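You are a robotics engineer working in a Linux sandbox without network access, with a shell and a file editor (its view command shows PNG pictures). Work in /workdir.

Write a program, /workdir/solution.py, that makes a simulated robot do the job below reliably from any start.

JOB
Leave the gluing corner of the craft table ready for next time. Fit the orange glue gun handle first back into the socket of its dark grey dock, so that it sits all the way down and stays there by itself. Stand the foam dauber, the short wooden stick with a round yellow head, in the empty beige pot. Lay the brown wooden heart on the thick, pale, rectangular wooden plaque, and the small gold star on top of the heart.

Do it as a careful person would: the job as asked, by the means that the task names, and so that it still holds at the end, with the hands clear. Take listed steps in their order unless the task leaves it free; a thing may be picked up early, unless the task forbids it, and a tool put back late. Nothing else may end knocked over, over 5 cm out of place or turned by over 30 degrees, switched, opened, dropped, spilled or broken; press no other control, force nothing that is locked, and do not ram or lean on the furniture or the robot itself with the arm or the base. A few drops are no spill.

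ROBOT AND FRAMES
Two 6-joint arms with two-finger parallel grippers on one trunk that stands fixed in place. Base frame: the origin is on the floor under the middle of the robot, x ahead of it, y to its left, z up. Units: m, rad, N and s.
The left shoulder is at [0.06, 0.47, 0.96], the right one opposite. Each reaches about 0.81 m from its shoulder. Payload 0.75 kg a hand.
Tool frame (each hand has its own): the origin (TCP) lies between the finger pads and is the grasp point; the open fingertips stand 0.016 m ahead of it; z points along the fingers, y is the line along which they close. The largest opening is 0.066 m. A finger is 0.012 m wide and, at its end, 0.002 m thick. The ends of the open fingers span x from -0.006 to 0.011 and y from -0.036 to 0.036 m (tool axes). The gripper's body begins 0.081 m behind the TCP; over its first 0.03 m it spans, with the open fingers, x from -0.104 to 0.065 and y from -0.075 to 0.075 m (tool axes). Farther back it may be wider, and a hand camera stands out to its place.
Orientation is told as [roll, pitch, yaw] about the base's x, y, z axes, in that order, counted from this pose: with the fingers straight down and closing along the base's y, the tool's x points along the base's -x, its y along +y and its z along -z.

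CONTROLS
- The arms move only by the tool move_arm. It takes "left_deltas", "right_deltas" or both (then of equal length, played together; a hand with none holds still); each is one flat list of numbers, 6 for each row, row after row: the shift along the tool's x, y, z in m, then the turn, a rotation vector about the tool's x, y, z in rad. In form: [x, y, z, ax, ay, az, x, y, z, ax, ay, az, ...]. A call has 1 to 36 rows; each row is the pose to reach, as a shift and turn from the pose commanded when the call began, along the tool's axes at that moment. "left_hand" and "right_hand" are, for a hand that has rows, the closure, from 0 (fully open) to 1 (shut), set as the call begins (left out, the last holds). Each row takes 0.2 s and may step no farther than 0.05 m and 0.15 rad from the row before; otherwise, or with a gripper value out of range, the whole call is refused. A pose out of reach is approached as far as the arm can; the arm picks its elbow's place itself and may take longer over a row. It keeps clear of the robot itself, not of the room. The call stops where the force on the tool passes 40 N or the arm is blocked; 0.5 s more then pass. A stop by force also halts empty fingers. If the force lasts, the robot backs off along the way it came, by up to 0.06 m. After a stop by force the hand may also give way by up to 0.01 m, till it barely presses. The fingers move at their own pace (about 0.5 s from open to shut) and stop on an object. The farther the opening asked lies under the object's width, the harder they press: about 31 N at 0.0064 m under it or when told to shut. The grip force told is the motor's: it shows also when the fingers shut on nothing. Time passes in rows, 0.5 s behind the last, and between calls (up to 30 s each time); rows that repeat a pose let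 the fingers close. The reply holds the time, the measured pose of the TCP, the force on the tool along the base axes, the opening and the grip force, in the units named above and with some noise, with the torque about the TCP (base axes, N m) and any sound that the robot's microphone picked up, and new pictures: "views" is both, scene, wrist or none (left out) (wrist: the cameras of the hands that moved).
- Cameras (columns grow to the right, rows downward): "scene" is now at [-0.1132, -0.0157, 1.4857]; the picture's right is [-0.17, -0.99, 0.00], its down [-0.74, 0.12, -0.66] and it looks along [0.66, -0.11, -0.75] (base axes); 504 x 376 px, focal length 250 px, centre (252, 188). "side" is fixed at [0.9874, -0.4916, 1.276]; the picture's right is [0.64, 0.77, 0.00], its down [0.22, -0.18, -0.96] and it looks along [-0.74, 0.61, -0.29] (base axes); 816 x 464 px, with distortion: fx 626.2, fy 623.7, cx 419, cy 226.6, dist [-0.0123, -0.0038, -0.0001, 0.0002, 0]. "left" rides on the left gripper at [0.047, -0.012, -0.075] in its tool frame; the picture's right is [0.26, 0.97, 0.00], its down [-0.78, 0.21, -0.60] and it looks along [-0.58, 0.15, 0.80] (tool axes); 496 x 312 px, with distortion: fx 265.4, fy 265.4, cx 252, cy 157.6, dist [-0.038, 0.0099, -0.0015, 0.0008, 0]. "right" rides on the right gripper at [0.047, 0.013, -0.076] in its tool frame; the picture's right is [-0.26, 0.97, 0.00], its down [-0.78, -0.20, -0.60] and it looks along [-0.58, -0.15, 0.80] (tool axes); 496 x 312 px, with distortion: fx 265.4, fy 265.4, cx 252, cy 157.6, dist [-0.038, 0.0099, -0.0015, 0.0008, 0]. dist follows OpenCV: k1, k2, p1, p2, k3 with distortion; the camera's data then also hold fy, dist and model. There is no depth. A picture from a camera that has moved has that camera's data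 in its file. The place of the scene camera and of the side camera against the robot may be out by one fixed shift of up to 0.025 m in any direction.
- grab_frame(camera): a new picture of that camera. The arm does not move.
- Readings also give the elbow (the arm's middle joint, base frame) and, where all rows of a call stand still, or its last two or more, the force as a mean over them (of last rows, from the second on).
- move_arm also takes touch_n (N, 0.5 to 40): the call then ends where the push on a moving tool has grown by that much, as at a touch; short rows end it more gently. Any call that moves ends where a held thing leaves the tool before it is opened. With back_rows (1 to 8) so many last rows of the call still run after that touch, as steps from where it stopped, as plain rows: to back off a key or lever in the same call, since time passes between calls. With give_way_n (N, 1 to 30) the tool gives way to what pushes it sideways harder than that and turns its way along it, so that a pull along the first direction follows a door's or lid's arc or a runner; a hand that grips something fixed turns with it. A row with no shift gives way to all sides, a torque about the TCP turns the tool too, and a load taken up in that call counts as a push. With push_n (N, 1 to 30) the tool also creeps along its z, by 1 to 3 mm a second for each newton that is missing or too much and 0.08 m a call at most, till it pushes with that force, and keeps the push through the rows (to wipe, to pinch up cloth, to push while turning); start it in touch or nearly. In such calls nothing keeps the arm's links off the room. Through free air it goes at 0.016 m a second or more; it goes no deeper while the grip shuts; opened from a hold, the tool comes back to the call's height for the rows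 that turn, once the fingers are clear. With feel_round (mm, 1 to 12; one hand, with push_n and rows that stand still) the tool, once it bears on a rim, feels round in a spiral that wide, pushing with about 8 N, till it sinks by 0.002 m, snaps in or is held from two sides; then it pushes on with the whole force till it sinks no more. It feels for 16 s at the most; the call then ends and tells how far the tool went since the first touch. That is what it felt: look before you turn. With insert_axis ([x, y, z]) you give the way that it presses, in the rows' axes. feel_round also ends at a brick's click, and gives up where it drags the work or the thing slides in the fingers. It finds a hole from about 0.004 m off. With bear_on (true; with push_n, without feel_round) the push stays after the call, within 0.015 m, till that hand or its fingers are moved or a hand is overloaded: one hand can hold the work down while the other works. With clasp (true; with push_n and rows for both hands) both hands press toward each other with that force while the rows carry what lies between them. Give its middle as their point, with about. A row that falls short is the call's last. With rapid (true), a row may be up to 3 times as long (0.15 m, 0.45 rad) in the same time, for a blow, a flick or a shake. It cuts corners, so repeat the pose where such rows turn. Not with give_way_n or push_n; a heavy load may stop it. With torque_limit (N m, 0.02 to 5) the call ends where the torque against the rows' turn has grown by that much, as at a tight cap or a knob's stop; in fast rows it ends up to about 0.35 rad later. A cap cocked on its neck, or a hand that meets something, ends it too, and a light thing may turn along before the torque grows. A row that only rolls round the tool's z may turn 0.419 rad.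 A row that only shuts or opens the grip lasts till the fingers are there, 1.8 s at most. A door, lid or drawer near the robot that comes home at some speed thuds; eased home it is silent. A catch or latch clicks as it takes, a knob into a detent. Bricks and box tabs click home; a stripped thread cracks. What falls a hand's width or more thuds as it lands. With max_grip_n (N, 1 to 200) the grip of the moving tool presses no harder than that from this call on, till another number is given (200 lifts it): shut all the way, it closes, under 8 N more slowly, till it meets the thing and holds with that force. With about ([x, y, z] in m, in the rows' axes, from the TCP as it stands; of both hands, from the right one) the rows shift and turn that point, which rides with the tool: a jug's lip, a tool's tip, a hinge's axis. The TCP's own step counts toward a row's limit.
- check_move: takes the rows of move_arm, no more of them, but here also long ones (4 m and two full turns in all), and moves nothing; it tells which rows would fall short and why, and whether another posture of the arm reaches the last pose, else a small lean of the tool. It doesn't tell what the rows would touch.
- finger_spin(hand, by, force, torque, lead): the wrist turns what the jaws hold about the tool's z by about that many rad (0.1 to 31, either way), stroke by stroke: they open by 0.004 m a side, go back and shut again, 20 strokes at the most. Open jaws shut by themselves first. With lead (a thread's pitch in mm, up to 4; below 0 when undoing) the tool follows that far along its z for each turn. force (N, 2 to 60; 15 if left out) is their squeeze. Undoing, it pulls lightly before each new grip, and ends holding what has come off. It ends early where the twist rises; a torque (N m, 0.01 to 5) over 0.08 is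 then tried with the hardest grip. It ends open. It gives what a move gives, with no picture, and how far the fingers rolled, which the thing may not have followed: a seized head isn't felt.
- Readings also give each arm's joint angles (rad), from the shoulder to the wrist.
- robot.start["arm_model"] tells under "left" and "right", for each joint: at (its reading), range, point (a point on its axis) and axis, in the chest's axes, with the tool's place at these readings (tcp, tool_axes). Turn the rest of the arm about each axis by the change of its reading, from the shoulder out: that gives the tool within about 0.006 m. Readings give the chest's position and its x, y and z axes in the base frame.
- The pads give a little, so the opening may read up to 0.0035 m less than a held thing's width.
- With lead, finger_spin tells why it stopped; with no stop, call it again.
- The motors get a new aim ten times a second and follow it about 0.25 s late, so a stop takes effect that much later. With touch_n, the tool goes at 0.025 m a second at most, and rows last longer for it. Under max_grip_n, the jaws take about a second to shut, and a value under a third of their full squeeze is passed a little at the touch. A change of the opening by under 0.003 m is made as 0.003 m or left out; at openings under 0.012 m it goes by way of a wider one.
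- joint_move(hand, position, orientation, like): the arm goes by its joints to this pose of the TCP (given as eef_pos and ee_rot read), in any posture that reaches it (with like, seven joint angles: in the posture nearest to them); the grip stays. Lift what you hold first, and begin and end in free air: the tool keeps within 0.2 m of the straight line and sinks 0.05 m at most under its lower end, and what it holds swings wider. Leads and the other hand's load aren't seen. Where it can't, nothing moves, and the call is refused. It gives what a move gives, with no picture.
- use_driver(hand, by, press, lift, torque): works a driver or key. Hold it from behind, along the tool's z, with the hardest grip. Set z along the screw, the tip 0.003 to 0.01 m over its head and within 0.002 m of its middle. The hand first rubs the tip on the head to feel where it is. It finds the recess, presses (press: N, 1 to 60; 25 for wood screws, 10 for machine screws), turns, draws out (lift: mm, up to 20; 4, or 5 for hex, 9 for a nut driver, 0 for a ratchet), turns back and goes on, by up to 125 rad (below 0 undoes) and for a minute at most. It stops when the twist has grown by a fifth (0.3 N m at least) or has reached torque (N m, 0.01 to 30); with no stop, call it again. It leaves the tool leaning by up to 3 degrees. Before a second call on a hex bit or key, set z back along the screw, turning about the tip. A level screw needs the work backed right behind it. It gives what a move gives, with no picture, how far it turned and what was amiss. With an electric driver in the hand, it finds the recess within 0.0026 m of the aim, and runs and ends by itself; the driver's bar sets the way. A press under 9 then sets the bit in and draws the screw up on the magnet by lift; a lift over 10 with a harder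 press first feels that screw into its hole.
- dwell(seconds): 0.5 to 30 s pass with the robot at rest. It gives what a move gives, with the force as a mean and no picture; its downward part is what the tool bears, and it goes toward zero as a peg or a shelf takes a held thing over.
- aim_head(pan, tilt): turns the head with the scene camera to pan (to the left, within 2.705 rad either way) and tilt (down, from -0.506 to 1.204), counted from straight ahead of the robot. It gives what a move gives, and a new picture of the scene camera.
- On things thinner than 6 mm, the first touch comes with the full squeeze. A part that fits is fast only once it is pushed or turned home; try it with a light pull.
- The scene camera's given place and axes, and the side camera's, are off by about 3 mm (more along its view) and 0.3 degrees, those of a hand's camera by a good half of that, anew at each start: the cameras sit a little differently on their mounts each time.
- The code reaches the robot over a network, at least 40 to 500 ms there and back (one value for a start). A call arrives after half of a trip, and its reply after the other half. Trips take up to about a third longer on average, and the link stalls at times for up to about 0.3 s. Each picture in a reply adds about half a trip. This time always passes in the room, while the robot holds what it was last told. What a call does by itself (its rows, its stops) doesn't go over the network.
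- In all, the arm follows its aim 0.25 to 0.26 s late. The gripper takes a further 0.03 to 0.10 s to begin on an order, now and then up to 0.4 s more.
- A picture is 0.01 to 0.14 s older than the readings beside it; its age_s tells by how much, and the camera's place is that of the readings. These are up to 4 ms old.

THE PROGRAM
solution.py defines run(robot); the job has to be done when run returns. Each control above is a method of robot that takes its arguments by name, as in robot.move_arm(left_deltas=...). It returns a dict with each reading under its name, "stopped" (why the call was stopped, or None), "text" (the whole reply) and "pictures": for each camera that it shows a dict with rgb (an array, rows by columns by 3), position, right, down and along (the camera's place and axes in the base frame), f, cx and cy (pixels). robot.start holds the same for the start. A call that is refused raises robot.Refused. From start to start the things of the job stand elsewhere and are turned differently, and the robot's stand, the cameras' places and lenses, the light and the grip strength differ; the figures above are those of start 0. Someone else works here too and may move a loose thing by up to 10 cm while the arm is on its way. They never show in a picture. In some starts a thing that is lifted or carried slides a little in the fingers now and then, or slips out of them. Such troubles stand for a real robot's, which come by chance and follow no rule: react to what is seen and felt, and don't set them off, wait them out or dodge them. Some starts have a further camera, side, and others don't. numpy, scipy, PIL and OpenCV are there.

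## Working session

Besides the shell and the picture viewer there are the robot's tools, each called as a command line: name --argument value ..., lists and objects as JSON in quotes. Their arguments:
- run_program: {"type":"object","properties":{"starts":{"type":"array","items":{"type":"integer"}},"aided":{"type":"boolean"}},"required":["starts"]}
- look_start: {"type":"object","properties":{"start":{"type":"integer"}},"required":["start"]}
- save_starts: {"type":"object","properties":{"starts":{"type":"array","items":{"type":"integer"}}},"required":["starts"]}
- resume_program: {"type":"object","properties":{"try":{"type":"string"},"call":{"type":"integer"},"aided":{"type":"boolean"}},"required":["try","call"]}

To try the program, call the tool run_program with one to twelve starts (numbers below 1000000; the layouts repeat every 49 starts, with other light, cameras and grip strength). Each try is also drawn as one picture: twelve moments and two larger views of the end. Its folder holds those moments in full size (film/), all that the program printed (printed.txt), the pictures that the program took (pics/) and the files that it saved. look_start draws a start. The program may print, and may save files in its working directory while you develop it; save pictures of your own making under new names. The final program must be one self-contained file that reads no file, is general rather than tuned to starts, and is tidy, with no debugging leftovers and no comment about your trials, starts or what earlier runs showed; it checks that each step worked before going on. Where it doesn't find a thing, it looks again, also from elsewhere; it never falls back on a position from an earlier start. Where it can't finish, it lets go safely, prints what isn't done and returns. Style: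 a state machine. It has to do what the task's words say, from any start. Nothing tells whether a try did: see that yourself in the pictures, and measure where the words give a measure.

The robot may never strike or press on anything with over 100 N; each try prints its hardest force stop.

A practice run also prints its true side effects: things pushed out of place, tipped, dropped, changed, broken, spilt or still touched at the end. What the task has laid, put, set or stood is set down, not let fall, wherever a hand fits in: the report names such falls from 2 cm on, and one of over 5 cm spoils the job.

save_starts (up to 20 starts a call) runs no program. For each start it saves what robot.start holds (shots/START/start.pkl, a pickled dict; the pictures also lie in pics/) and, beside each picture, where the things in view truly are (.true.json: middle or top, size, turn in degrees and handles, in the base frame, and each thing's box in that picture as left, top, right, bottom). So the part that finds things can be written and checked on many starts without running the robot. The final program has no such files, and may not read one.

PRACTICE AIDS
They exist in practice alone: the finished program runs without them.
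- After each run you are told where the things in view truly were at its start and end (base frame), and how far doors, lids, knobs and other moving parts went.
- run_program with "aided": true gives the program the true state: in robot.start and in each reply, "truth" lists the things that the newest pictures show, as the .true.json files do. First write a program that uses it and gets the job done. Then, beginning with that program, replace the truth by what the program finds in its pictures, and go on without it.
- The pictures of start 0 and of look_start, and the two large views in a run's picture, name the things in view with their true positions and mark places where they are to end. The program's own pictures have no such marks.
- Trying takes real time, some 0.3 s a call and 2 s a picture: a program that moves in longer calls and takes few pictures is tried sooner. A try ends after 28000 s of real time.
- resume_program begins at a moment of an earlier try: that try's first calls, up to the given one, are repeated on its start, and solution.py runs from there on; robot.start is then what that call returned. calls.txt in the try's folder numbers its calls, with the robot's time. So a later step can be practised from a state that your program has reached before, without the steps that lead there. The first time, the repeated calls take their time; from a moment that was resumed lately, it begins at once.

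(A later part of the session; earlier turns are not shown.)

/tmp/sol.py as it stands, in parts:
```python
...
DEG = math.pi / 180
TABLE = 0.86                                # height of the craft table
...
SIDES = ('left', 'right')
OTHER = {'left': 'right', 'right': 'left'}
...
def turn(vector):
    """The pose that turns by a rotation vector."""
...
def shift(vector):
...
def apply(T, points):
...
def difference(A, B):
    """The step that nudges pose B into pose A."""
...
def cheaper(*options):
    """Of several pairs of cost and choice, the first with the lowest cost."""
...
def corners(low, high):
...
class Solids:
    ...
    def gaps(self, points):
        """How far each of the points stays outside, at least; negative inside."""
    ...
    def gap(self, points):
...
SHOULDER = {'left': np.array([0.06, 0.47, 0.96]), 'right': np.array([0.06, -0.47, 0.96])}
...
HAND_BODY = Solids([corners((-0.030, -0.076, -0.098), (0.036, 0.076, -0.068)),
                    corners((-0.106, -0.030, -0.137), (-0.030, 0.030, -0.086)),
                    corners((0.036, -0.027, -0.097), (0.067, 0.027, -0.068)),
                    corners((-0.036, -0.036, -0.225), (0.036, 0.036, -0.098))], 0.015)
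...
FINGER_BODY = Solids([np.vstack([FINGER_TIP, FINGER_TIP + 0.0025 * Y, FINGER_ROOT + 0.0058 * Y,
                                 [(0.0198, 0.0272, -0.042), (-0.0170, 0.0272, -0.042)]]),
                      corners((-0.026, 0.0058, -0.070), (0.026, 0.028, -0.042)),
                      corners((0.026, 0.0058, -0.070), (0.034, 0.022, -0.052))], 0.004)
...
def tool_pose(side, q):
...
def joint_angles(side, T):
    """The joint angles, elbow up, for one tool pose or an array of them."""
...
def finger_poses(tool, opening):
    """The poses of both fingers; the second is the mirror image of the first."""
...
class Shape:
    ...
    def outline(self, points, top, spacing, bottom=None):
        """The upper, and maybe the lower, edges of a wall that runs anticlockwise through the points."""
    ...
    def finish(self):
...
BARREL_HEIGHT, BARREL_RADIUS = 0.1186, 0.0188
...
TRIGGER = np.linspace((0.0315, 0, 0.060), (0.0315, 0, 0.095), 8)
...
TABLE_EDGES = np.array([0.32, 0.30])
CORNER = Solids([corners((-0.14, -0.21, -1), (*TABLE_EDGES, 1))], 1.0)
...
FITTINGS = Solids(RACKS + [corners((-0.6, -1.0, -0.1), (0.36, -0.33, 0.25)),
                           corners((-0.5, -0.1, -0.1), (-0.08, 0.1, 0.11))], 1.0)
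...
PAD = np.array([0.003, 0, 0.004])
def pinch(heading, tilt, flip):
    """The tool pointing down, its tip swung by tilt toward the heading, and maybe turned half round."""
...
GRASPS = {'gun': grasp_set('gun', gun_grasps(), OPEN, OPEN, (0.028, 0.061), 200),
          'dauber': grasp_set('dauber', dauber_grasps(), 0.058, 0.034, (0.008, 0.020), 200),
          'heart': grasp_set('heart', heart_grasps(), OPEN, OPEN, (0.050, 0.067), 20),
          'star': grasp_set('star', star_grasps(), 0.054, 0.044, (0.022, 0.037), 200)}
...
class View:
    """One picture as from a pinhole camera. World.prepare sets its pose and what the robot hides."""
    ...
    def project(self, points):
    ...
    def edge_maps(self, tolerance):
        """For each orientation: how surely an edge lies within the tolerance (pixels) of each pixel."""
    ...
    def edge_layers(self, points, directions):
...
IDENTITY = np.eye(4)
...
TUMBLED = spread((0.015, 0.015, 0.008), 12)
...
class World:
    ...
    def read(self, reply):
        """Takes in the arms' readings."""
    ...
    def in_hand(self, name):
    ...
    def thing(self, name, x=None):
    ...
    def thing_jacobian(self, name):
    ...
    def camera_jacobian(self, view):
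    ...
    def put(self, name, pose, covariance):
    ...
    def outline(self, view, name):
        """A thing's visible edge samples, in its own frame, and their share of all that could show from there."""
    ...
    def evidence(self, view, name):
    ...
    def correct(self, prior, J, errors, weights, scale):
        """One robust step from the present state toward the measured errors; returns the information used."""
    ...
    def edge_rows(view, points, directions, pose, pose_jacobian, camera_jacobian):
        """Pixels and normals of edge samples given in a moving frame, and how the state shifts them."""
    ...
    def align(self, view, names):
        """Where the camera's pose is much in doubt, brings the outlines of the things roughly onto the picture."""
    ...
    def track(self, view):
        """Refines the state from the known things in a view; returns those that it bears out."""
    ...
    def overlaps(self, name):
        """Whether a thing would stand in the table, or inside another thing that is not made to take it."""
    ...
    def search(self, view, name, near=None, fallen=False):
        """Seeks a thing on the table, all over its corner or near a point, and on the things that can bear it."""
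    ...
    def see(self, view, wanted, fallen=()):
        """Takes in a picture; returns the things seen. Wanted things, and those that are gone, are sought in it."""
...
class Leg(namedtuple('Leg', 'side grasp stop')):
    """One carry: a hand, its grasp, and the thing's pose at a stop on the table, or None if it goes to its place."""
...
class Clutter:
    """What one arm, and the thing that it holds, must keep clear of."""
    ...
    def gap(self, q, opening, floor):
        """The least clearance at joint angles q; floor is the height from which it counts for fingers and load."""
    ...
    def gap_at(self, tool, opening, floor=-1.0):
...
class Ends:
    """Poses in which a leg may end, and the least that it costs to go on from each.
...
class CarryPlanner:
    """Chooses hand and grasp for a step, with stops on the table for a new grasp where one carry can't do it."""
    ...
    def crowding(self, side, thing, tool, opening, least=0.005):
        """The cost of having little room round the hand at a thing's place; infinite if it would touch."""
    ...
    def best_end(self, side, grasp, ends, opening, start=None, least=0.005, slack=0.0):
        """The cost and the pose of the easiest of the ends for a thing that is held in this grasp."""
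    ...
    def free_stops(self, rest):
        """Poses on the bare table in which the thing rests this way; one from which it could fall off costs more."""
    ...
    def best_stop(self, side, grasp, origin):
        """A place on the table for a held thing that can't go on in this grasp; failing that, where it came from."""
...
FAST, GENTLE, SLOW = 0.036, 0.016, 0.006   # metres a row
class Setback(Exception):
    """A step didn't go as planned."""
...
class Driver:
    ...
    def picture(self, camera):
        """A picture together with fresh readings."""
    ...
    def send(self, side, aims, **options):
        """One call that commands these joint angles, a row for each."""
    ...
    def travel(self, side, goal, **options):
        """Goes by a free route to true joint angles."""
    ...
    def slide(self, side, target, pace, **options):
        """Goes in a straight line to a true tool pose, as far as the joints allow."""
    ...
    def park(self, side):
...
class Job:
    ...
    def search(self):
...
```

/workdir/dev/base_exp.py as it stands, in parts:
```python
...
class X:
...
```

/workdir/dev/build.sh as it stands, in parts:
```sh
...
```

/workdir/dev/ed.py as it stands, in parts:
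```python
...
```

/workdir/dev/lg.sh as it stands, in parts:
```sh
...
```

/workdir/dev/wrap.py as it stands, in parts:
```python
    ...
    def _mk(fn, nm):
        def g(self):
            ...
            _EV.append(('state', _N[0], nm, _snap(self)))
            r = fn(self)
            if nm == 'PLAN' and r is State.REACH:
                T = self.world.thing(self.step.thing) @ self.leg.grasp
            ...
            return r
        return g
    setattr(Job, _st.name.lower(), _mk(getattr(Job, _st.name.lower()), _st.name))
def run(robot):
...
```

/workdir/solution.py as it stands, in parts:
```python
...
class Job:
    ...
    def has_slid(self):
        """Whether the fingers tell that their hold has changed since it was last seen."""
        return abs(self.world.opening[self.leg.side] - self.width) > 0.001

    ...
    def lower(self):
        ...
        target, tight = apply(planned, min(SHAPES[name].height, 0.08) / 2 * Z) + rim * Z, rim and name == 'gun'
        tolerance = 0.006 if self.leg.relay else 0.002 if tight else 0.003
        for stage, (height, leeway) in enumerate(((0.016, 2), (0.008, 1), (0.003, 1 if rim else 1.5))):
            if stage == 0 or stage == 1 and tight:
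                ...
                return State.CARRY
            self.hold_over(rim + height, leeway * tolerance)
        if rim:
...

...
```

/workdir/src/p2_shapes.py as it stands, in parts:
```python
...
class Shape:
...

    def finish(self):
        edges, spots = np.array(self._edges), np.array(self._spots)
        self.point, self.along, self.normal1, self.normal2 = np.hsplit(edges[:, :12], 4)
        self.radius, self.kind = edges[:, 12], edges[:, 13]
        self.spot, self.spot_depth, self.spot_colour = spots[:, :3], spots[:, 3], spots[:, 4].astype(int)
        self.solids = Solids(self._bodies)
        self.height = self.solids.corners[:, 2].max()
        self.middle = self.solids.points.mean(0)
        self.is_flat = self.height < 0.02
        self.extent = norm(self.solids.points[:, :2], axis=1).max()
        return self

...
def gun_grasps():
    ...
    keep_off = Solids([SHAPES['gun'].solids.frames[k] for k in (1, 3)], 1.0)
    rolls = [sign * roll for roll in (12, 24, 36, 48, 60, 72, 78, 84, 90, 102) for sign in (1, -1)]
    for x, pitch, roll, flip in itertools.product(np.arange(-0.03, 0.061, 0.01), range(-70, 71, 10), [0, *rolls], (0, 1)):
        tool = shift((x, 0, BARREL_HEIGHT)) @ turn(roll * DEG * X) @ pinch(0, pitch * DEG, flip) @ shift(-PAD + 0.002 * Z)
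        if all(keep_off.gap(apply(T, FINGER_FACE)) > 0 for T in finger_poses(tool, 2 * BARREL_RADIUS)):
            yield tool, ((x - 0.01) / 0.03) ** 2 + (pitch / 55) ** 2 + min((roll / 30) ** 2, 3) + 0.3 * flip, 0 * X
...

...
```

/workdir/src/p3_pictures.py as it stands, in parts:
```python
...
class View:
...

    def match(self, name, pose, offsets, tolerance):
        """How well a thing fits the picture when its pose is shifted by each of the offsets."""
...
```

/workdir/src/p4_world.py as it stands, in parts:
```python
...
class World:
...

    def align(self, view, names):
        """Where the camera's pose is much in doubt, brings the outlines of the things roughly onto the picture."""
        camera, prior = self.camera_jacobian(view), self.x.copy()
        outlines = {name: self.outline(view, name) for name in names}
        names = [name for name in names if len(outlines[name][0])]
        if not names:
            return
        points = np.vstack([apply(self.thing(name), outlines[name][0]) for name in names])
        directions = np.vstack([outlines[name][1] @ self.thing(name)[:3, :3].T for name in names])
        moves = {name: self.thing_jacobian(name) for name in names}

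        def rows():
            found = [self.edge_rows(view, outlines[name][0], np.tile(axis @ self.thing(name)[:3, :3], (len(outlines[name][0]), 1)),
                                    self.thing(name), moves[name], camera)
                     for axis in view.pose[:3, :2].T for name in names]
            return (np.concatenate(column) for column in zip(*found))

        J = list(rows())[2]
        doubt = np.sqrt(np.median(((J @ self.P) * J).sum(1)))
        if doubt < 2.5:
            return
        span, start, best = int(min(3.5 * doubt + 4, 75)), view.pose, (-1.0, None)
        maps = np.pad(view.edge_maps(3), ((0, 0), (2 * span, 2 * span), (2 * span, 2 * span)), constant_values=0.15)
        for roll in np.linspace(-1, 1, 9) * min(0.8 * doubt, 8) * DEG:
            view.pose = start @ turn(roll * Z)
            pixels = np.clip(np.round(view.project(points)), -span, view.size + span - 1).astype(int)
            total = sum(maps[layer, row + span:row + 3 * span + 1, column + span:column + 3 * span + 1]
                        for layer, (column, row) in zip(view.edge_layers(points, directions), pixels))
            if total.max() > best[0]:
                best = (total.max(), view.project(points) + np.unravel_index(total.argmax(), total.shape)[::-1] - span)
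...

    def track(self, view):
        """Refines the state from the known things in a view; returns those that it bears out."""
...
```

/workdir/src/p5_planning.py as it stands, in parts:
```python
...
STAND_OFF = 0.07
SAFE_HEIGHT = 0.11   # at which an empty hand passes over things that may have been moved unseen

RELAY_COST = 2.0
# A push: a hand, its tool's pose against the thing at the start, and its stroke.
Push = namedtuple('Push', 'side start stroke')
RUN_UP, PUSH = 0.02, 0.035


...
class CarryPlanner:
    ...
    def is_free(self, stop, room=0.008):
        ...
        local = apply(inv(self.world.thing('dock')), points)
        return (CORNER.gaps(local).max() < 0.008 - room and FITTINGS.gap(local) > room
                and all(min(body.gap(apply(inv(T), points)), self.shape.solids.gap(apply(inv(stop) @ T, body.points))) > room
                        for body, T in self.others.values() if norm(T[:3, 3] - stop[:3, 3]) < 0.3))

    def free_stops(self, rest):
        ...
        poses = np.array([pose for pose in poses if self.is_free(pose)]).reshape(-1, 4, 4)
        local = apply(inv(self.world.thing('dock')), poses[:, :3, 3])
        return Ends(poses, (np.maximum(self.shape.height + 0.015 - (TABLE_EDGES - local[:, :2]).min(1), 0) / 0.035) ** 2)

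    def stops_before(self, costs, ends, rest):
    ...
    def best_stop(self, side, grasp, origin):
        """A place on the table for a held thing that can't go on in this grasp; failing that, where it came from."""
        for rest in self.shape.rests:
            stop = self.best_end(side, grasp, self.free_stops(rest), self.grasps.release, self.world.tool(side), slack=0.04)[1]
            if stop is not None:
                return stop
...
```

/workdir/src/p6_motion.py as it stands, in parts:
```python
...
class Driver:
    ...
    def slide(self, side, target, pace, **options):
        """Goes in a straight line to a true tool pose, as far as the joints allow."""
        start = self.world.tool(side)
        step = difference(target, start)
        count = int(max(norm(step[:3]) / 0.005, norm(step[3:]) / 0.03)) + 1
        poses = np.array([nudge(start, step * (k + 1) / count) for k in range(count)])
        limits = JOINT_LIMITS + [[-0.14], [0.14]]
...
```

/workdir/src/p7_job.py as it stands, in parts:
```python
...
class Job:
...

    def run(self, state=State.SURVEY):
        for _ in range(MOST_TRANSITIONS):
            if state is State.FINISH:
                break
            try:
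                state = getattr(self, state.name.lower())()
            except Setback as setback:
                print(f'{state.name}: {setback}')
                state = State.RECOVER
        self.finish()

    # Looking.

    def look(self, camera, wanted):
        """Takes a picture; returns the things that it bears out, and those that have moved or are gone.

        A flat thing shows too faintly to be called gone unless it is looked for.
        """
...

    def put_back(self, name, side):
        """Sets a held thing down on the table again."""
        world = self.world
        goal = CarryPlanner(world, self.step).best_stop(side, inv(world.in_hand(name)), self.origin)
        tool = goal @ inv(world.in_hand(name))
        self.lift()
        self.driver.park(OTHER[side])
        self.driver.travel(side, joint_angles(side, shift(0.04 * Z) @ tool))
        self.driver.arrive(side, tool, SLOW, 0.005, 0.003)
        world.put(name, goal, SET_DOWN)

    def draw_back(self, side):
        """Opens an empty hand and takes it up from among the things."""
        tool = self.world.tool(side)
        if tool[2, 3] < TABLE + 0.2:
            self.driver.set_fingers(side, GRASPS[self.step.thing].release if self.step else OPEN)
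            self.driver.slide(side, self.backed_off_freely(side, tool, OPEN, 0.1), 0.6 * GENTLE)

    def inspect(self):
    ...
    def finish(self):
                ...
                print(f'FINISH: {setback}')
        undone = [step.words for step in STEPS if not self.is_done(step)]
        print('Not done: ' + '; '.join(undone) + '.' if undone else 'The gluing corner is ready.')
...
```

```bash
cd /workdir; dev/lg.sh 022_start24 50 88 'gun|doc' | grep -v HOLD; echo; dev/lg.sh 022_start28 20 27 gun;  dev/lg.sh 022_start28 52 72 gun
```

```text
 50 t126 l to [430. -38.9 980.9] err [ 0.7 -0.9 -0.5] 0.4deg F [0 1 6] w 66.0
GRIP (202s) gun
 51 fingers left -> 36.7 force 32.6 ([0.441, -0.053, 0.929], -140.0, 5)
 52 t131 l to [ 430.9 -36.9 1013.4] err [-1.7 1.1 -7.9] 1.1deg F [ 2 -3 -11] w 36.7
CARRY (211s) gun
 53 t135 l to [ 599.2 104.5 1044.4] err [ 1.8 0.2 -1.1] 1.0deg F [-20 14 -7] w 36.7
LOWER (217s) gun
 54 t140 r to [ 542.1 -36.6 1027.4] err [ 5.3 -3.5 -3.6] 1.0deg F [-14 -10 1] w 65.9
 55 SEE right 0.1s |DOC 73 72 78 d0.5,0.1 |GUN 54 61 99 d10.1,4.6
 56 SEE left 0.1s |DOC? 0 0 0 d0.2,0.1 |GUN 44 72 34 d0.4,0.7
 57 t147 l to [ 595.7 104.1 1037.9] err [-0.5 -1. -0.2] 0.3deg F [-23 19 -11] w 36.7
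 59 t154 r to [ 395.2 48.2 1013.7] err [-6.9 2.8 -9.4] 1.8deg F [ -8 -16 -3] w 65.9
 60 SEE right 0.3s |DOC 86 79 89 d1.0,0.1 |GUN 43 77 54 d3.9,1.9
 61 SEE left 0.1s |DOC? 0 0 0 d0.0,0.0 |GUN 44 82 33 d0.8,0.5
 62 t160 l to [ 595.2 104.1 1024.7] err [-0.3 0.3 -4.4] 0.5deg F [ 5 -6 5] w 36.7
 63 t163 l to [ 595.7 104.2 1025.8] err [ 0.2 0.5 -3.3] 0.5deg F [ -4 3 -12] w 36.7
 64 SEE right 0.1s |DOC 80 79 88 d0.2,0.0 |GUN 50 78 44 d1.3,0.8
 65 SEE left 0.1s |DOC? 0 0 0 d0.0,0.0 |GUN 44 62 35 d0.5,0.2
 66 t172 l to [ 593.9 101.3 1028.8] err [-0.9 -1.1 3.3] 0.7deg F [ 3 -2 4] w 36.7
 67 t177 l to [ 593.7 101.1 1025.2] err [-1.1 -1.4 -0.4] 0.6deg F [ 2 -2 4] w 36.7
 68 t179 l to [ 599.3 103.3 1020.1] err [4.4 0.9 9.6] 1.6deg F [ 19 -14 17] w 36.7
PRINT LOWER: the gun has caught on the rim
RECOVER (304s) gun
 69 t183 l to [ 600.2 104.3 1040.5] err [ 0.9 1. -3.7] 0.5deg F [ 0 -1 3] w 36.7
CARRY (312s) gun
 70 t188 r to [ 295.1 -467.9 1205.8] err [-9.6 2. 10.4] 2.8deg F [12 2 10] w 65.9
 71 t190 l to [ 595.8 102.3 1045.9] err [1. 0. 1.5] 0.6deg F [12 -8 -6] w 36.7
LOWER (324s) gun
 73 t197 r to [ 615.3 -42.3 1058.1] err [ 3. -6.1 1.4] 1.1deg F [-21 -12 -2] w 65.9
 74 SEE right 0.1s |DOC 83 66 75 d0.0,0.0 |GUN? 64 18 92 d0.0,0.0
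 75 SEE left 0.1s |DOC? 0 0 0 d0.0,0.0 |GUN 44 69 28 d3.9,1.7
 76 t206 l to [ 593.4 101.9 1039.9] err [-2. -0. 2.4] 0.1deg F [ 25 -21 2] w 36.7
 78 t215 r to [ 398.4 46. 1020. ] err [-3.1 1.3 -3. ] 0.5deg F [1 4 7] w 65.9
 79 SEE right 0.1s |DOC 85 77 90 d0.3,0.0 |GUN 45 69 64 d3.9,1.8
 80 SEE left 0.1s |DOC? 0 0 0 d0.0,0.0 |GUN 35 65 56 d1.0,0.7
 81 t224 l to [ 594.5 102.2 1032.8] err [-0.1 -0.2 4. ] 0.5deg F [ 2 -3 3] w 36.7
 82 SEE right 0.1s |DOC 79 79 95 d0.1,0.0 |GUN 46 76 65 d0.6,0.7
 83 SEE left 0.1s |DOC? 0 0 0 d0.0,0.0 |GUN 37 89 30 d0.1,0.2
 84 t230 l to [ 595.8 101.3 1020.1] err [ 1. -1.1 -3.8] 0.2deg F [ 2 -2 5] w 36.7
 85 t232 l to [ 594.6 103.2 1005.2] err [-0.3 0.7 -3.7] 0.6deg F [ 20 -18 0] w 36.7
 86 t234 l to [595.8 102.2 995.7] err [ 0.9 -0.2 3. ] 0.5deg F [ 8 -8 9] w 36.7
RELEASE (418s) gun
 87 fingers left -> 65.7 force 0.0 ([0.615, 0.101, 0.944], -91.0, 0)
 88 t239 l to [ 581.7 114.6 1030.3] err [-0. 2.4 7.1] 0.6deg F [ 20 -17 2] w 65.7

 20 t61 r to [567. -90.7 981.1] err [ 0.1 0.3 -0.8] 0.2deg F [-19 -13 -4] w 65.9
GRIP (96s) gun
 21 fingers right -> 36.2 force 32.9 ([0.57, -0.103, 0.928], -180.0, 0)
 22 t66 r to [ 567.1 -90.8 1013.8] err [-0.4 -0.5 -6.7] 0.7deg F [-8 -5 -5] w 36.8
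CARRY (104s) gun
 23 t69 r to [ 421.3 -93.7 1018.3] err [ 0.1 -0.7 -2.6] 0.5deg F [21 14 0] w 36.8
LOWER (110s) gun
 25 t77 l to [ 471.2 25.3 1016.5] err [-2.7 -2. -0.4] 0.4deg F [-13 15 -4] w 65.9
 26 SEE left 0.4s |GUN? 70 22 0 d0.6,0.1
 27 SEE right 0.1s |GUN 24 70 80 d2.7,1.5
 27 HOLD 0.25 -> 0.79 d58.6,44.2 1.5s ERR [-0.7 2.1 1. ] yaw -4 tilt [35.8 -2.6] 39
 52 t136 l to [417.1 -87.7 982.9] err [-0.1 0.3 0. ] 0.1deg F [-8 15 3] w 65.9
GRIP (224s) gun
 53 fingers left -> 37.1 force 33.5 ([0.44, -0.1, 0.928], -124.0, 0)
 STOPPED stopped in row 11 (left hand): the held thing left the tool; the commanded pose is now the measured one
 54 t142 l to [ 419.3 -87.7 1018.6] err [ 1.6 0.3 -3.7] 0.5deg F [ 2 -3 1] w 0.0
PRINT GRIP: the left arm was stopped: stopped in row 11 (left hand): the held thing left the tool; the commanded pose is now the measured one
RECOVER (232s) gun
 55 fingers left -> 65.9 force 0.0 ([0.44, -0.094, 0.928], -130.0, 0)
 56 t148 l to [ 371.3 -54.8 1101.9] err [-0.8 0.8 1.2] 0.4deg F [ 8 -19 -1] w 65.9
PLAN (240s) gun
SEARCH (240s) gun
 57 t153 l to [ 304.1 478.4 1197.8] err [-0.6 8.4 2.1] 1.8deg F [ 3 -2 -6] w 65.9
 58 SEE scene 17.8s |DOC 96 86 96 d0.3,0.0 |GUN 99 83 85 new [ 442.9 -100.7 860. ] |HEA 99 94 99 d0.1,0.0 |POT 99 78 99 d0.1,0.0 |DAU 99 96 97 d0.3,0.1 |PLA 99 82 99 d0.4,0.0 |STA 99 68 34 d0.3,0.0
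 59 t174 r to [ 379.2 -205.8 1104.2] err [ 4. -1.3 -5.5] 1.0deg F [-14 -8 -8] w 65.8
 60 SEE right 0.1s |GUN 99 73 89 d0.8,0.2
PLAN (293s) gun
 leg gun left tilt 71 at [ 40.9 0.7 122. ] roll 12 q [-1.14, 0.56, 1.48, 1.72, 0.49, -1.7]
REACH (293s) gun
 61 t178 r to [ 303.1 -473.4 1197.1] err [-1.5 -3.6 1.4] 1.4deg F [12 1 10] w 65.8
 62 t184 l to [ 327.2 -37.2 1104.1] err [-0.8 0.2 2.5] 0.7deg F [ 1 -3 7] w 65.9
 63 SEE left 0.0s |GUN? 0 0 0 d0.0,0.0
 64 t188 l to [ 374.5 -58.8 1031.8] err [-0.4 -0.6 -2.1] 0.1deg F [-7 13 1] w 65.9
 65 SEE left 0.1s |GUN? 13 56 99 d0.0,0.0
 66 t191 l to [ 396.4 -66.6 1004.9] err [1. 0.6 0.5] 0.4deg F [-6 11 2] w 65.9
 67 SEE left 0.1s |GUN 25 97 76 d0.1,0.0
 68 t194 l to [405.8 -71.9 989.4] err [-0.2 -0.1 0.1] 0.5deg F [-8 15 2] w 65.9
 69 t196 l to [410.9 -74. 982.3] err [0. 0.1 0.2] 0.1deg F [-8 15 3] w 65.9
GRIP (323s) gun
 70 fingers left -> 36.6 force 32.7 ([0.441, -0.094, 0.928], -130.0, 1)
 71 t201 l to [ 412.2 -73.4 1007.7] err [ 0.3 0.2 -13.9] 1.3deg F [ -1 -2 -12] w 36.6
CARRY (332s) gun
 72 t205 l to [ 578.5 46.9 1042.2] err [ 0.3 0.6 -3.7] 0.5deg F [-18 23 -6] w 36.6
LOWER (339s) gun
```

```bash
cd /workdir; python - <<'E'
import glob,re
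for f in sorted(glob.glob('runs/0*/log.txt')):
    if f[5:8]<'016': continue
    L=open(f).read().split('\n'); o=[]
    for i,l in enumerate(L):
        if l.startswith('GRIP') and ('gun' in l or 'dauber' in l):
            m=re.search(r'-> ([\d.]+)',L[i+1])
            if not m: continue
            ws=[];h=''
            for k in L[i+2:i+16]:
                if k.startswith(('RELEASE','RECOVER')): break
                w=re.search(r' w ([\d.]+)',k)
                if w and float(w.group(1))<60 and len(ws)<2: ws.append(round(float(w.group(1))-float(m.group(1)),1))
                d=re.search(r'HOLD.* d([\d.]+),([\d.]+)',k) or re.search(r'\|GUN \d+ \d+ \d+ d([\d.]+),([\d.]+)',k)
                if d and float(d.group(2))>5 and not h: h=' rot'+d.group(2)
            o.append(l.split()[-1][0]+str(ws).replace(' ','')+h)
    print(f[5:-8],' '.join(o))
E
```

```text
016_start11 g[0.0,0.0] g[0.0,-36.6] d[0.0,0.0]
016_start12 g[0.0,0.0] g[0.0,0.0] rot6.8 d[0.0,0.0]
016_start13 g[0.0,0.0] g[0.0,0.0] d[0.0,0.0]
016_start17 g[0.0,0.0] g[0.0,0.0] d[0.0,0.0]
016_start9 g[-37.3] d[0.0,0.0]
017_start14 g[-37.0] g[-37.6] g[-0.2,-1.0] rot11.1 g[0.0,0.0]
017_start15 g[0.0,-37.2] g[0.0,0.0] rot9.0
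017_start16 g[0.0,0.0] g[-0.3,-37.7] g[0.0,0.0] rot15.7 g[0.0,0.0]
017_start18 d[0.0,-14.3] d[0.0,0.0] d[-14.4] d[0.0,0.0] d[0.0,-0.5] d[0.0,0.0]
018_start9 
019_start19 
019_start20 
019_start21 
019_start22 
020_start11 g[-2.3,-3.3] rot5.5
020_start23 g[0.0,0.0] g[0.0,0.0] d[0.0,0.0]
020_start24 g[0.0,0.0] g[-0.2,-0.2] d[0.0,0.0]
020_start25 g[0.0,0.0] g[0.0,0.0] d[0.0,0.0]
020_start26 g[0.0,-0.3] rot18.0
020_start9 g[-37.3] g[0.0,-0.5] g[0.0,0.0] g[0.0,0.0] g[-5.3,-5.3] g[0.0,-0.7] rot7.5 g[-0.2,-0.2] g[0.0,0.0] d[0.0,0.0]
021_start11 g[0.0,0.0] g[-0.6,-0.6] d[0.0,0.0]
021_start22 g[0.0,-0.2] rot5.1 g[0.0,0.0] d[0.0,0.0]
021_start26 g[-0.3,-0.3] rot5.5 g[-0.3,-0.3] g[0.0,0.0] d[0.0,0.0]
021_start9 g[0.0,0.0] g[0.0,0.0] d[0.0,0.0]
022_start24 g[0.0,0.0] g[0.0,0.0]
022_start26 g[-0.3,-0.3] rot5.4 g[0.0,0.0] g[0.0,0.0]
022_start27 g[0.0,0.3] rot7.4
022_start28 g[0.6,0.6] rot44.2 g[-37.1] g[0.0,0.0]
022_start30 g[0.0,0.0] g[0.0,0.0]
022_start35 g[0.0,0.0] rot8.9 g[0.0,0.0]
```

```bash
cd /workdir/dev; export PYTHONPATH=.:$PYTHONPATH; python - <<'E'
from ed import *
ed(7,"- self.width) > 0.001","- self.width) > 0.0004",
"0.002 if tight else 0.003","0.0015 if tight else 0.003",
"((0.016, 2), (0.008, 1), (0.003, 1 if rim else 1.5))","((0.016, 2.5), (0.008, 1.5), (0.003, 1 if rim else 1.5))",
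"self.hold_over(rim + height, leeway * tolerance)","self.hold_over(rim + height + 0.002 * (rim > 0), leeway * tolerance)")
E
cd ..; awk 'length>120 {print FILENAME":"FNR": "$0}' src/*.py | sed 's/src\///' ; python -m pyflakes --version; python -m pycodestyle --version; dev/build.sh final; python - <<'E'
import re,collections
s=open('/workdir/solution.py').read()
names=re.findall(r'def (\w+)|^(\w+)(?:, (\w+))*(?:, (\w+))? =',s,flags=re.M)
for g in names:
    for n in g:
        if n and len(re.findall(r'\b'+n+r'\b',s))<2: print('unused',n)
E
```

```text
p2_shapes.py:232: TABLE_RIMS = [np.linspace((*TABLE_EDGES, 0), end, 20) for end in ((TABLE_EDGES[0], -0.21, 0), (-0.14, TABLE_EDGES[1], 0))]
p2_shapes.py:266:     for x, pitch, roll, flip in itertools.product(np.arange(-0.03, 0.061, 0.01), range(-70, 71, 10), [0, *rolls], (0, 1)):
p2_shapes.py:267:         tool = shift((x, 0, BARREL_HEIGHT)) @ turn(roll * DEG * X) @ pinch(0, pitch * DEG, flip) @ shift(-PAD + 0.002 * Z)
p2_shapes.py:271:         tool, cost = pinch(heading * DEG, tilt * DEG, flip) @ shift(-PAD - 0.002 * Z), ((tilt - 90) / 45) ** 2 + 0.3 * flip
p3_pictures.py:21:         self.given[:3, :3] = Rotation.from_matrix(np.c_[picture['right'], picture['down'], picture['along']]).as_matrix()
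p3_pictures.py:142:         local = self.local(points).T.astype(np.float32)[:, None] + (offsets @ self.pose[:3, :3]).T.astype(np.float32)[..., None]
p4_world.py:204:             T, margin = inv(self.thing(name)), 0.003 if self.holder.get(name) == view.camera and name != owner else -0.0008
p4_world.py:315:             found = [self.edge_rows(view, outlines[name][0], np.tile(axis @ self.thing(name)[:3, :3], (len(outlines[name][0]), 1)),
p4_world.py:381:             if score > needed and evidence.colour > 0.45 and evidence.share > 0.5 - 0.25 * stays and not trial.overlaps(name):
p5_planning.py:69:     points = np.vstack([*(apply(T, FINGER_BODY.corners[:8]) for T in finger_poses(IDENTITY, opening)), HAND_BODY.corners[:24]])
p5_planning.py:125:         self.clutter = {side: Clutter(world, side, ground | {self.name}, other_parked=True, loaded=False) for side in SIDES}
p5_planning.py:174:                 cost, grasp = pick[k] + self.crowding(side, self.now, picks[k], self.grasps.opening), self.grasps.poses[k]
p5_planning.py:185:                 and all(min(body.gap(apply(inv(T), points)), self.shape.solids.gap(apply(inv(stop) @ T, body.points))) > room
p5_planning.py:195:         return Ends(poses, (np.maximum(self.shape.height + 0.015 - (TABLE_EDGES - local[:, :2]).min(1), 0) / 0.035) ** 2)
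p5_planning.py:241:         return self.best_end(leg.side, grasp, Ends(poses), self.grasps.release, self.world.tool(leg.side), 0.002, 0.08)[1]
p5_planning.py:246:             stop = self.best_end(side, grasp, self.free_stops(rest), self.grasps.release, self.world.tool(side), slack=0.04)[1]
p5_planning.py:258:             rooms.append(min(others.query(points[:, :2])[0].min(), FITTINGS.gap(local), 0.01 - CORNER.gaps(local).max()))
p5_planning.py:261:         before, after = (min(norm(points.mean(0) - back - shoulder) for shoulder in SHOULDER.values()) for back in (PUSH * way, 0))
p5_planning.py:269:                 on_trigger = self.name == 'gun' and min(FINGER_BODY.gap(apply(inv(T), TRIGGER)) for T in fingers) < 0.012
p5_planning.py:312:     ends, end_gaps = [tool_pose(side, q) for q in (start, goal)], [clutter.gap(q, opening, floor) for q in (start, goal)]
p6_motion.py:63:         side, views = (camera, 'wrist') if camera in SIDES else (next(iter(self.world.holder.values()), 'left'), 'scene')
2189 solution.py
unused survey
unused grip
unused recover
unused inspect
python3.13: No module named pyflakes
python3.13: No module named pycodestyle
```

```bash
cd /workdir/dev; export PYTHONPATH=.:$PYTHONPATH; cp -r ../src /tmp/src_022; python - <<'E'
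from ed import *
ed(2,"""TABLE_RIMS = [np.linspace((*TABLE_EDGES, 0), end, 20) for end in ((TABLE_EDGES[0], -0.21, 0), (-0.14, TABLE_EDGES[1], 0))]
""","""TABLE_RIMS = [np.linspace((*TABLE_EDGES, 0), (*TABLE_EDGES, 0) - 0.5 * axis, 20) for axis in (X, Y)]
""",
"""    rolls = [sign * roll for roll in (12, 24, 36, 48, 60, 72, 78, 84, 90, 102) for sign in (1, -1)]
    for x, pitch, roll, flip in itertools.product(np.arange(-0.03, 0.061, 0.01), range(-70, 71, 10), [0, *rolls], (0, 1)):
        tool = shift((x, 0, BARREL_HEIGHT)) @ turn(roll * DEG * X) @ pinch(0, pitch * DEG, flip) @ shift(-PAD + 0.002 * Z)
""","""    rolls = [0] + [sign * roll for roll in (12, 24, 36, 48, 60, 72, 78, 84, 90, 102) for sign in (1, -1)]
    for x, pitch, roll, flip in itertools.product(np.arange(-0.03, 0.061, 0.01), range(-70, 71, 10), rolls, (0, 1)):
        on_barrel = shift((x, 0, BARREL_HEIGHT)) @ turn(roll * DEG * X)
        tool = on_barrel @ pinch(0, pitch * DEG, flip) @ shift(-PAD + 0.002 * Z)
""",
"""        tool, cost = pinch(heading * DEG, tilt * DEG, flip) @ shift(-PAD - 0.002 * Z), ((tilt - 90) / 45) ** 2 + 0.3 * flip
""","""        tool = pinch(heading * DEG, tilt * DEG, flip) @ shift(-PAD - 0.002 * Z)
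        cost = ((tilt - 90) / 45) ** 2 + 0.3 * flip
""")
ed(3,"""        self.given[:3, :3] = Rotation.from_matrix(np.c_[picture['right'], picture['down'], picture['along']]).as_matrix()
""","""        axes = np.c_[picture['right'], picture['down'], picture['along']]
        self.given[:3, :3] = Rotation.from_matrix(axes).as_matrix()
""",
"""        local = self.local(points).T.astype(np.float32)[:, None] + (offsets @ self.pose[:3, :3]).T.astype(np.float32)[..., None]
""","""        shifts = (offsets @ self.pose[:3, :3]).T.astype(np.float32)
        local = self.local(points).T.astype(np.float32)[:, None] + shifts[..., None]
""",
"""    def match(self, name, pose""",'''    def overlay(self, points, directions, span, most_roll):
        """The pixels at which edge samples fit best, with the picture shifted by up to span and somewhat rolled."""
        maps = np.pad(self.edge_maps(3), ((0, 0), (2 * span,) * 2, (2 * span,) * 2), constant_values=0.15)
        rolled, options = copy.copy(self), []
        for roll in np.linspace(-most_roll, most_roll, 9):
            rolled.pose = self.pose @ turn(roll * Z)
            pixels = rolled.project(points)
            starts = np.clip(np.round(pixels), -span, self.size + span - 1).astype(int) + span
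            total = sum(maps[layer, row:row + 2 * span + 1, column:column + 2 * span + 1]
                        for layer, (column, row) in zip(rolled.edge_layers(points, directions), starts))
            options.append((-total.max(), pixels + np.unravel_index(total.argmax(), total.shape)[::-1] - span))
        return cheaper(*options)[1]

    def match(self, name, pose''')
ed(4,"""            T, margin = inv(self.thing(name)), 0.003 if self.holder.get(name) == view.camera and name != owner else -0.0008
""","""            T = inv(self.thing(name))
            margin = 0.003 if self.holder.get(name) == view.camera and name != owner else -0.0008
""",
"""            if score > needed and evidence.colour > 0.45 and evidence.share > 0.5 - 0.25 * stays and not trial.overlaps(name):
""","""            shown = evidence.colour > 0.45 and evidence.share > 0.5 - 0.25 * stays
            if shown and score > needed and not trial.overlaps(name):
""")
cut(4,"    def align(self","    def track(self",'''    def align(self, view, names):
        """Where the camera's pose is much in doubt, brings the outlines of the things roughly onto the picture."""
        camera, prior = self.camera_jacobian(view), self.x.copy()
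        outlines = [(name, *self.outline(view, name)[:2], self.thing_jacobian(name)) for name in names]
        outlines = [outline for outline in outlines if len(outline[1])]
        if not outlines:
            return

        def rows():
            """Two rows for each sample, one for either direction in the picture."""
            found = []
            for axis, (name, samples, _, moves) in itertools.product(view.pose[:3, :2].T, outlines):
                T = self.thing(name)
                found.append(self.edge_rows(view, samples, 0 * samples + axis @ T[:3, :3], T, moves, camera))
            return [np.concatenate(column) for column in zip(*found)]

        J = rows()[2]
        doubt = np.sqrt(np.median(((J @ self.P) * J).sum(1)))
        if doubt < 2.5:
            return
        points = np.vstack([apply(self.thing(name), samples) for name, samples, _, _ in outlines])
        directions = np.vstack([along @ self.thing(name)[:3, :3].T for name, _, along, _ in outlines])
        fitting = view.overlay(points, directions, int(min(3.5 * doubt + 4, 75)), min(0.8 * doubt, 8) * DEG)
        for _ in range(3):
            pixels, normals, J = rows()
            self.correct(prior, J, ((np.vstack([fitting] * 2) - pixels) * normals).sum(1), 4.0 / len(J), 1e3)
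            view.pose = self.camera(view, self.x)

''')
ed(5,"""    points = np.vstack([*(apply(T, FINGER_BODY.corners[:8]) for T in finger_poses(IDENTITY, opening)), HAND_BODY.corners[:24]])
""","""    fingers = [apply(T, FINGER_BODY.corners[:8]) for T in finger_poses(IDENTITY, opening)]
    points = np.vstack([*fingers, HAND_BODY.corners[:24]])
""",
"""        self.clutter = {side: Clutter(world, side, ground | {self.name}, other_parked=True, loaded=False) for side in SIDES}
""","""        self.clutter = {side: Clutter(world, side, ground | {self.name}, other_parked=True, loaded=False)
                        for side in SIDES}
""",
"""                cost, grasp = pick[k] + self.crowding(side, self.now, picks[k], self.grasps.opening), self.grasps.poses[k]
                if cost < best[0]:
                    onward, end = self.best_end(side, grasp, ends, self.grasps.release, picks[k])
                    best, tried = cheaper(best, (cost + onward, Leg(side, grasp, end if relay else None))), tried + 1
""","""                cost = pick[k] + self.crowding(side, self.now, picks[k], self.grasps.opening)
                if cost < best[0]:
                    onward, end = self.best_end(side, self.grasps.poses[k], ends, self.grasps.release, picks[k])
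                    best = cheaper(best, (cost + onward, Leg(side, self.grasps.poses[k], end if relay else None)))
                    tried += 1
""",
"""        return (CORNER.gaps(local).max() < 0.008 - room and FITTINGS.gap(local) > room
                and all(min(body.gap(apply(inv(T), points)), self.shape.solids.gap(apply(inv(stop) @ T, body.points))) > room
                        for body, T in self.others.values() if norm(T[:3, 3] - stop[:3, 3]) < 0.3))
""","""        gaps = (min(body.gap(apply(inv(T), points)), self.shape.solids.gap(apply(inv(stop) @ T, body.points)))
                for body, T in self.others.values() if norm(T[:3, 3] - stop[:3, 3]) < 0.3)
        return CORNER.gaps(local).max() < 0.008 - room and FITTINGS.gap(local) > room and all(g > room for g in gaps)
""",
"""        local = apply(inv(self.world.thing('dock')), poses[:, :3, 3])
        return Ends(poses, (np.maximum(self.shape.height + 0.015 - (TABLE_EDGES - local[:, :2]).min(1), 0) / 0.035) ** 2)
""","""        to_edge = (TABLE_EDGES - apply(inv(self.world.thing('dock')), poses[:, :3, 3])[:, :2]).min(1)
        return Ends(poses, (np.maximum(self.shape.height + 0.015 - to_edge, 0) / 0.035) ** 2)
""",
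"""        return self.best_end(leg.side, grasp, Ends(poses), self.grasps.release, self.world.tool(leg.side), 0.002, 0.08)[1]
""","""        start = self.world.tool(leg.side)
        return self.best_end(leg.side, grasp, Ends(poses), self.grasps.release, start, least=0.002, slack=0.08)[1]
""",
"""        for rest in self.shape.rests:
            stop = self.best_end(side, grasp, self.free_stops(rest), self.grasps.release, self.world.tool(side), slack=0.04)[1]
""","""        start = self.world.tool(side)
        for rest in self.shape.rests:
            stop = self.best_end(side, grasp, self.free_stops(rest), self.grasps.release, start, slack=0.04)[1]
""",
"""            rooms.append(min(others.query(points[:, :2])[0].min(), FITTINGS.gap(local), 0.01 - CORNER.gaps(local).max()))
""","""            to_edge = 0.01 - CORNER.gaps(local).max()
            rooms.append(min(others.query(points[:, :2])[0].min(), FITTINGS.gap(local), to_edge))
""",
"""        before, after = (min(norm(points.mean(0) - back - shoulder) for shoulder in SHOULDER.values()) for back in (PUSH * way, 0))
""","""        before, after = (min(norm(points.mean(0) - back - shoulder) for shoulder in SHOULDER.values())
                         for back in (PUSH * way, 0))
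""",
"""                on_trigger = self.name == 'gun' and min(FINGER_BODY.gap(apply(inv(T), TRIGGER)) for T in fingers) < 0.012
                return None if on_trigger else shift(-(distance + RUN_UP) * way) @ tool
""","""                to_trigger = min(FINGER_BODY.gap(apply(inv(T), TRIGGER)) for T in fingers)
                return None if self.name == 'gun' and to_trigger < 0.012 else shift(-(distance + RUN_UP) * way) @ tool
""",
"""    ends, end_gaps = [tool_pose(side, q) for q in (start, goal)], [clutter.gap(q, opening, floor) for q in (start, goal)]
""","""    ends = [tool_pose(side, q) for q in (start, goal)]
    end_gaps = [clutter.gap(q, opening, floor) for q in (start, goal)]
""",
"""SAFE_HEIGHT = 0.11   # at which an empty hand passes over things that may have been moved unseen

RELAY_COST = 2.0
# A push: a hand, its tool's pose against the thing at the start, and its stroke.
Push = namedtuple('Push', 'side start stroke')
RUN_UP, PUSH = 0.02, 0.035
""","""SAFE_HEIGHT = 0.11   # at which an empty hand passes over things that may have been moved unseen
RELAY_COST = 2.0     # of setting a thing down on the way, to take it anew
RUN_UP, PUSH = 0.02, 0.035

# A push: a hand, its tool's pose against the thing at the start, and its stroke.
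Push = namedtuple('Push', 'side start stroke')
""")
ed(6,"""        side, views = (camera, 'wrist') if camera in SIDES else (next(iter(self.world.holder.values()), 'left'), 'scene')
        return View(camera, self.send(side, [self.aim[side]], views=views)['pictures'][camera])
""","""        side = camera if camera in SIDES else next(iter(self.world.holder.values()), 'left')
        reply = self.send(side, [self.aim[side]], views='wrist' if camera in SIDES else 'scene')
        return View(camera, reply['pictures'][camera])
""")
E
cd ..; awk 'length>120 {print FILENAME":"FNR": "$0}' src/*.py; cd dev; cat > regress.py <<'E'
# replays see() on stored pictures and compares with what was stored
from rep import *
for run in sys.argv[1:]:
    S=sees(events(run)); bad=0; t=time.time()
    for n,s in S.items():
        if s['cam']=='scene' and n>10: continue
        w=world(s['before']); v=View(s['cam'],s['pic']); seen=w.see(v,s['wanted'],s['fallen']); a=world(s['after'])
        d={k:norm(difference(w.thing(k),a.thing(k))[:3])*1000 for k in w.known&a.known}
        if seen!=s['seen'] or max(d.values(),default=0)>2: print(run,n,s['cam'],'+',seen-s['seen'],'-',s['seen']-seen,{k:round(x) for k,x in d.items() if x>2})
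    print(run,len(S),'%.0fs'%(time.time()-t))
E
ls -la ../runs/022*/ev.pkl | awk '{print $5/1e6,$9}'; (timeout 560 python regress.py 022_start27 022_start35 > /tmp/a.txt 2>&1 & timeout 560 python regress.py 022_start30 022_start28 > /tmp/b.txt 2>&1; wait); cat /tmp/a.txt /tmp/b.txt
```

```text
25.0327 ../runs/022_start24/ev.pkl
31.8694 ../runs/022_start26/ev.pkl
13.2331 ../runs/022_start27/ev.pkl
24.5677 ../runs/022_start28/ev.pkl
20.3471 ../runs/022_start30/ev.pkl
22.4782 ../runs/022_start35/ev.pkl
022_start27 15 18s
022_start35 29 24s
022_start30 26 20s
022_start28 32 24s
```

```bash
cd /workdir/dev; export PYTHONPATH=.:$PYTHONPATH; python - <<'E'
from ed import *
cut(7,"    def run(self, state","    # Looking.",'''    def run(self, state=State.SURVEY):
        for _ in range(MOST_TRANSITIONS):
            if state is State.FINISH:
                break
            state = self.attempt(getattr(self, state.name.lower())) or State.RECOVER
        self.finish()

    @staticmethod
    def attempt(action, *arguments):
        """The result of an action, or None if it meets with a setback or can't be worked out from what is known."""
        try:
            return action(*arguments)
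        except (Setback, LookupError, ValueError) as setback:
            print(f'{action.__name__}: {setback}')
            return None

''')
cut(7,"    def put_back(self","    def draw_back(self",'''    def put_back(self, name, side):
        """Lowers a held thing onto a free place on the table; returns its pose there."""
        world = self.world
        goal = CarryPlanner(world, self.step).best_stop(side, inv(world.in_hand(name)), self.origin)
        tool = goal @ inv(world.in_hand(name))
        self.lift()
        self.driver.park(OTHER[side])
        self.driver.travel(side, joint_angles(side, shift(0.04 * Z) @ tool))
        self.driver.arrive(side, tool, SLOW, 0.005, 0.003)
        return goal

    def put_down(self, side):
        """Lowers a held thing straight down onto whatever lies under it."""
        clutter, tool, opening = Clutter(self.world, side), self.world.tool(side), self.world.opening[side]
        poses = (shift(-drop * Z) @ tool for drop in np.arange(0, tool[2, 3] - TABLE, 0.003))
        self.driver.slide(side, next((T for T in poses if clutter.gap_at(T, opening, 0.0) < 0.001), tool), SLOW)

''')
cut(7,"    def finish(self","        undone =",'''    def finish(self):
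        """Leaves the hands empty and clear, and says what isn't done."""
        for name, side in list(self.world.holder.items()):
            if self.attempt(self.put_back, name, side) is None:
                self.attempt(self.put_down, side)
            self.world.put(name, self.world.thing(name), TUMBLED)
            self.attempt(self.driver.set_fingers, side, GRASPS[name].release)
        for action, side in itertools.product((self.draw_back, self.driver.park), SIDES):
            self.attempt(action, side)
''')
ed('wrap.py',"""            r = fn(self)
""","""            try: r = fn(self)
            except (LookupError, ValueError): _log(traceback.format_exc()); builtins.print('BUG', traceback.format_exc()[-300:]); raise
""","        return g\n","        g.__name__ = nm\n        return g\n")
E
cd ..; dev/build.sh; timeout 300 python dev/fake.py 3 | tail -3; cat > /tmp/fin.py <<'E'
import sys; sys.argv=['x']; exec(open('/workdir/dev/fake.py').read())
for mode in (0,1):
    R=Robot(3); J=Job(R); S._JOB[:]=[J]; S._N[0]=0
    Job.lower=lambda s: State.FINISH
    if mode:
        def put_back(s,*a): raise Setback('test')
        Job.put_back=put_back
    J.run(); print(R.W['gun'][:3,3]*1000,R.held,J.world.q)
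E
timeout 250 python /tmp/fin.py
```

```text
2330 solution.py
The gluing corner is ready.
3 calls 135 pics 51 robot 235s cpu 9s
Not done: the glue gun in its dock; the foam dauber in the pot; the heart on the plaque; the star on the heart.
[ 590. -230.  860.] {} {'left': array([ 0. , -0.3,  1.4,  0. ,  2. ,  0. ]), 'right': array([-0. , -0.3,  1.4,  0. ,  2. , -0. ])}
put_back: test
Not done: the glue gun in its dock; the foam dauber in the pot; the heart on the plaque; the star on the heart.
[ 651. -156.  858.] {} {'left': array([ 0. , -0.3,  1.4,  0. ,  2. ,  0. ]), 'right': array([-0. , -0.3,  1.4,  0. ,  2. , -0. ])}
```

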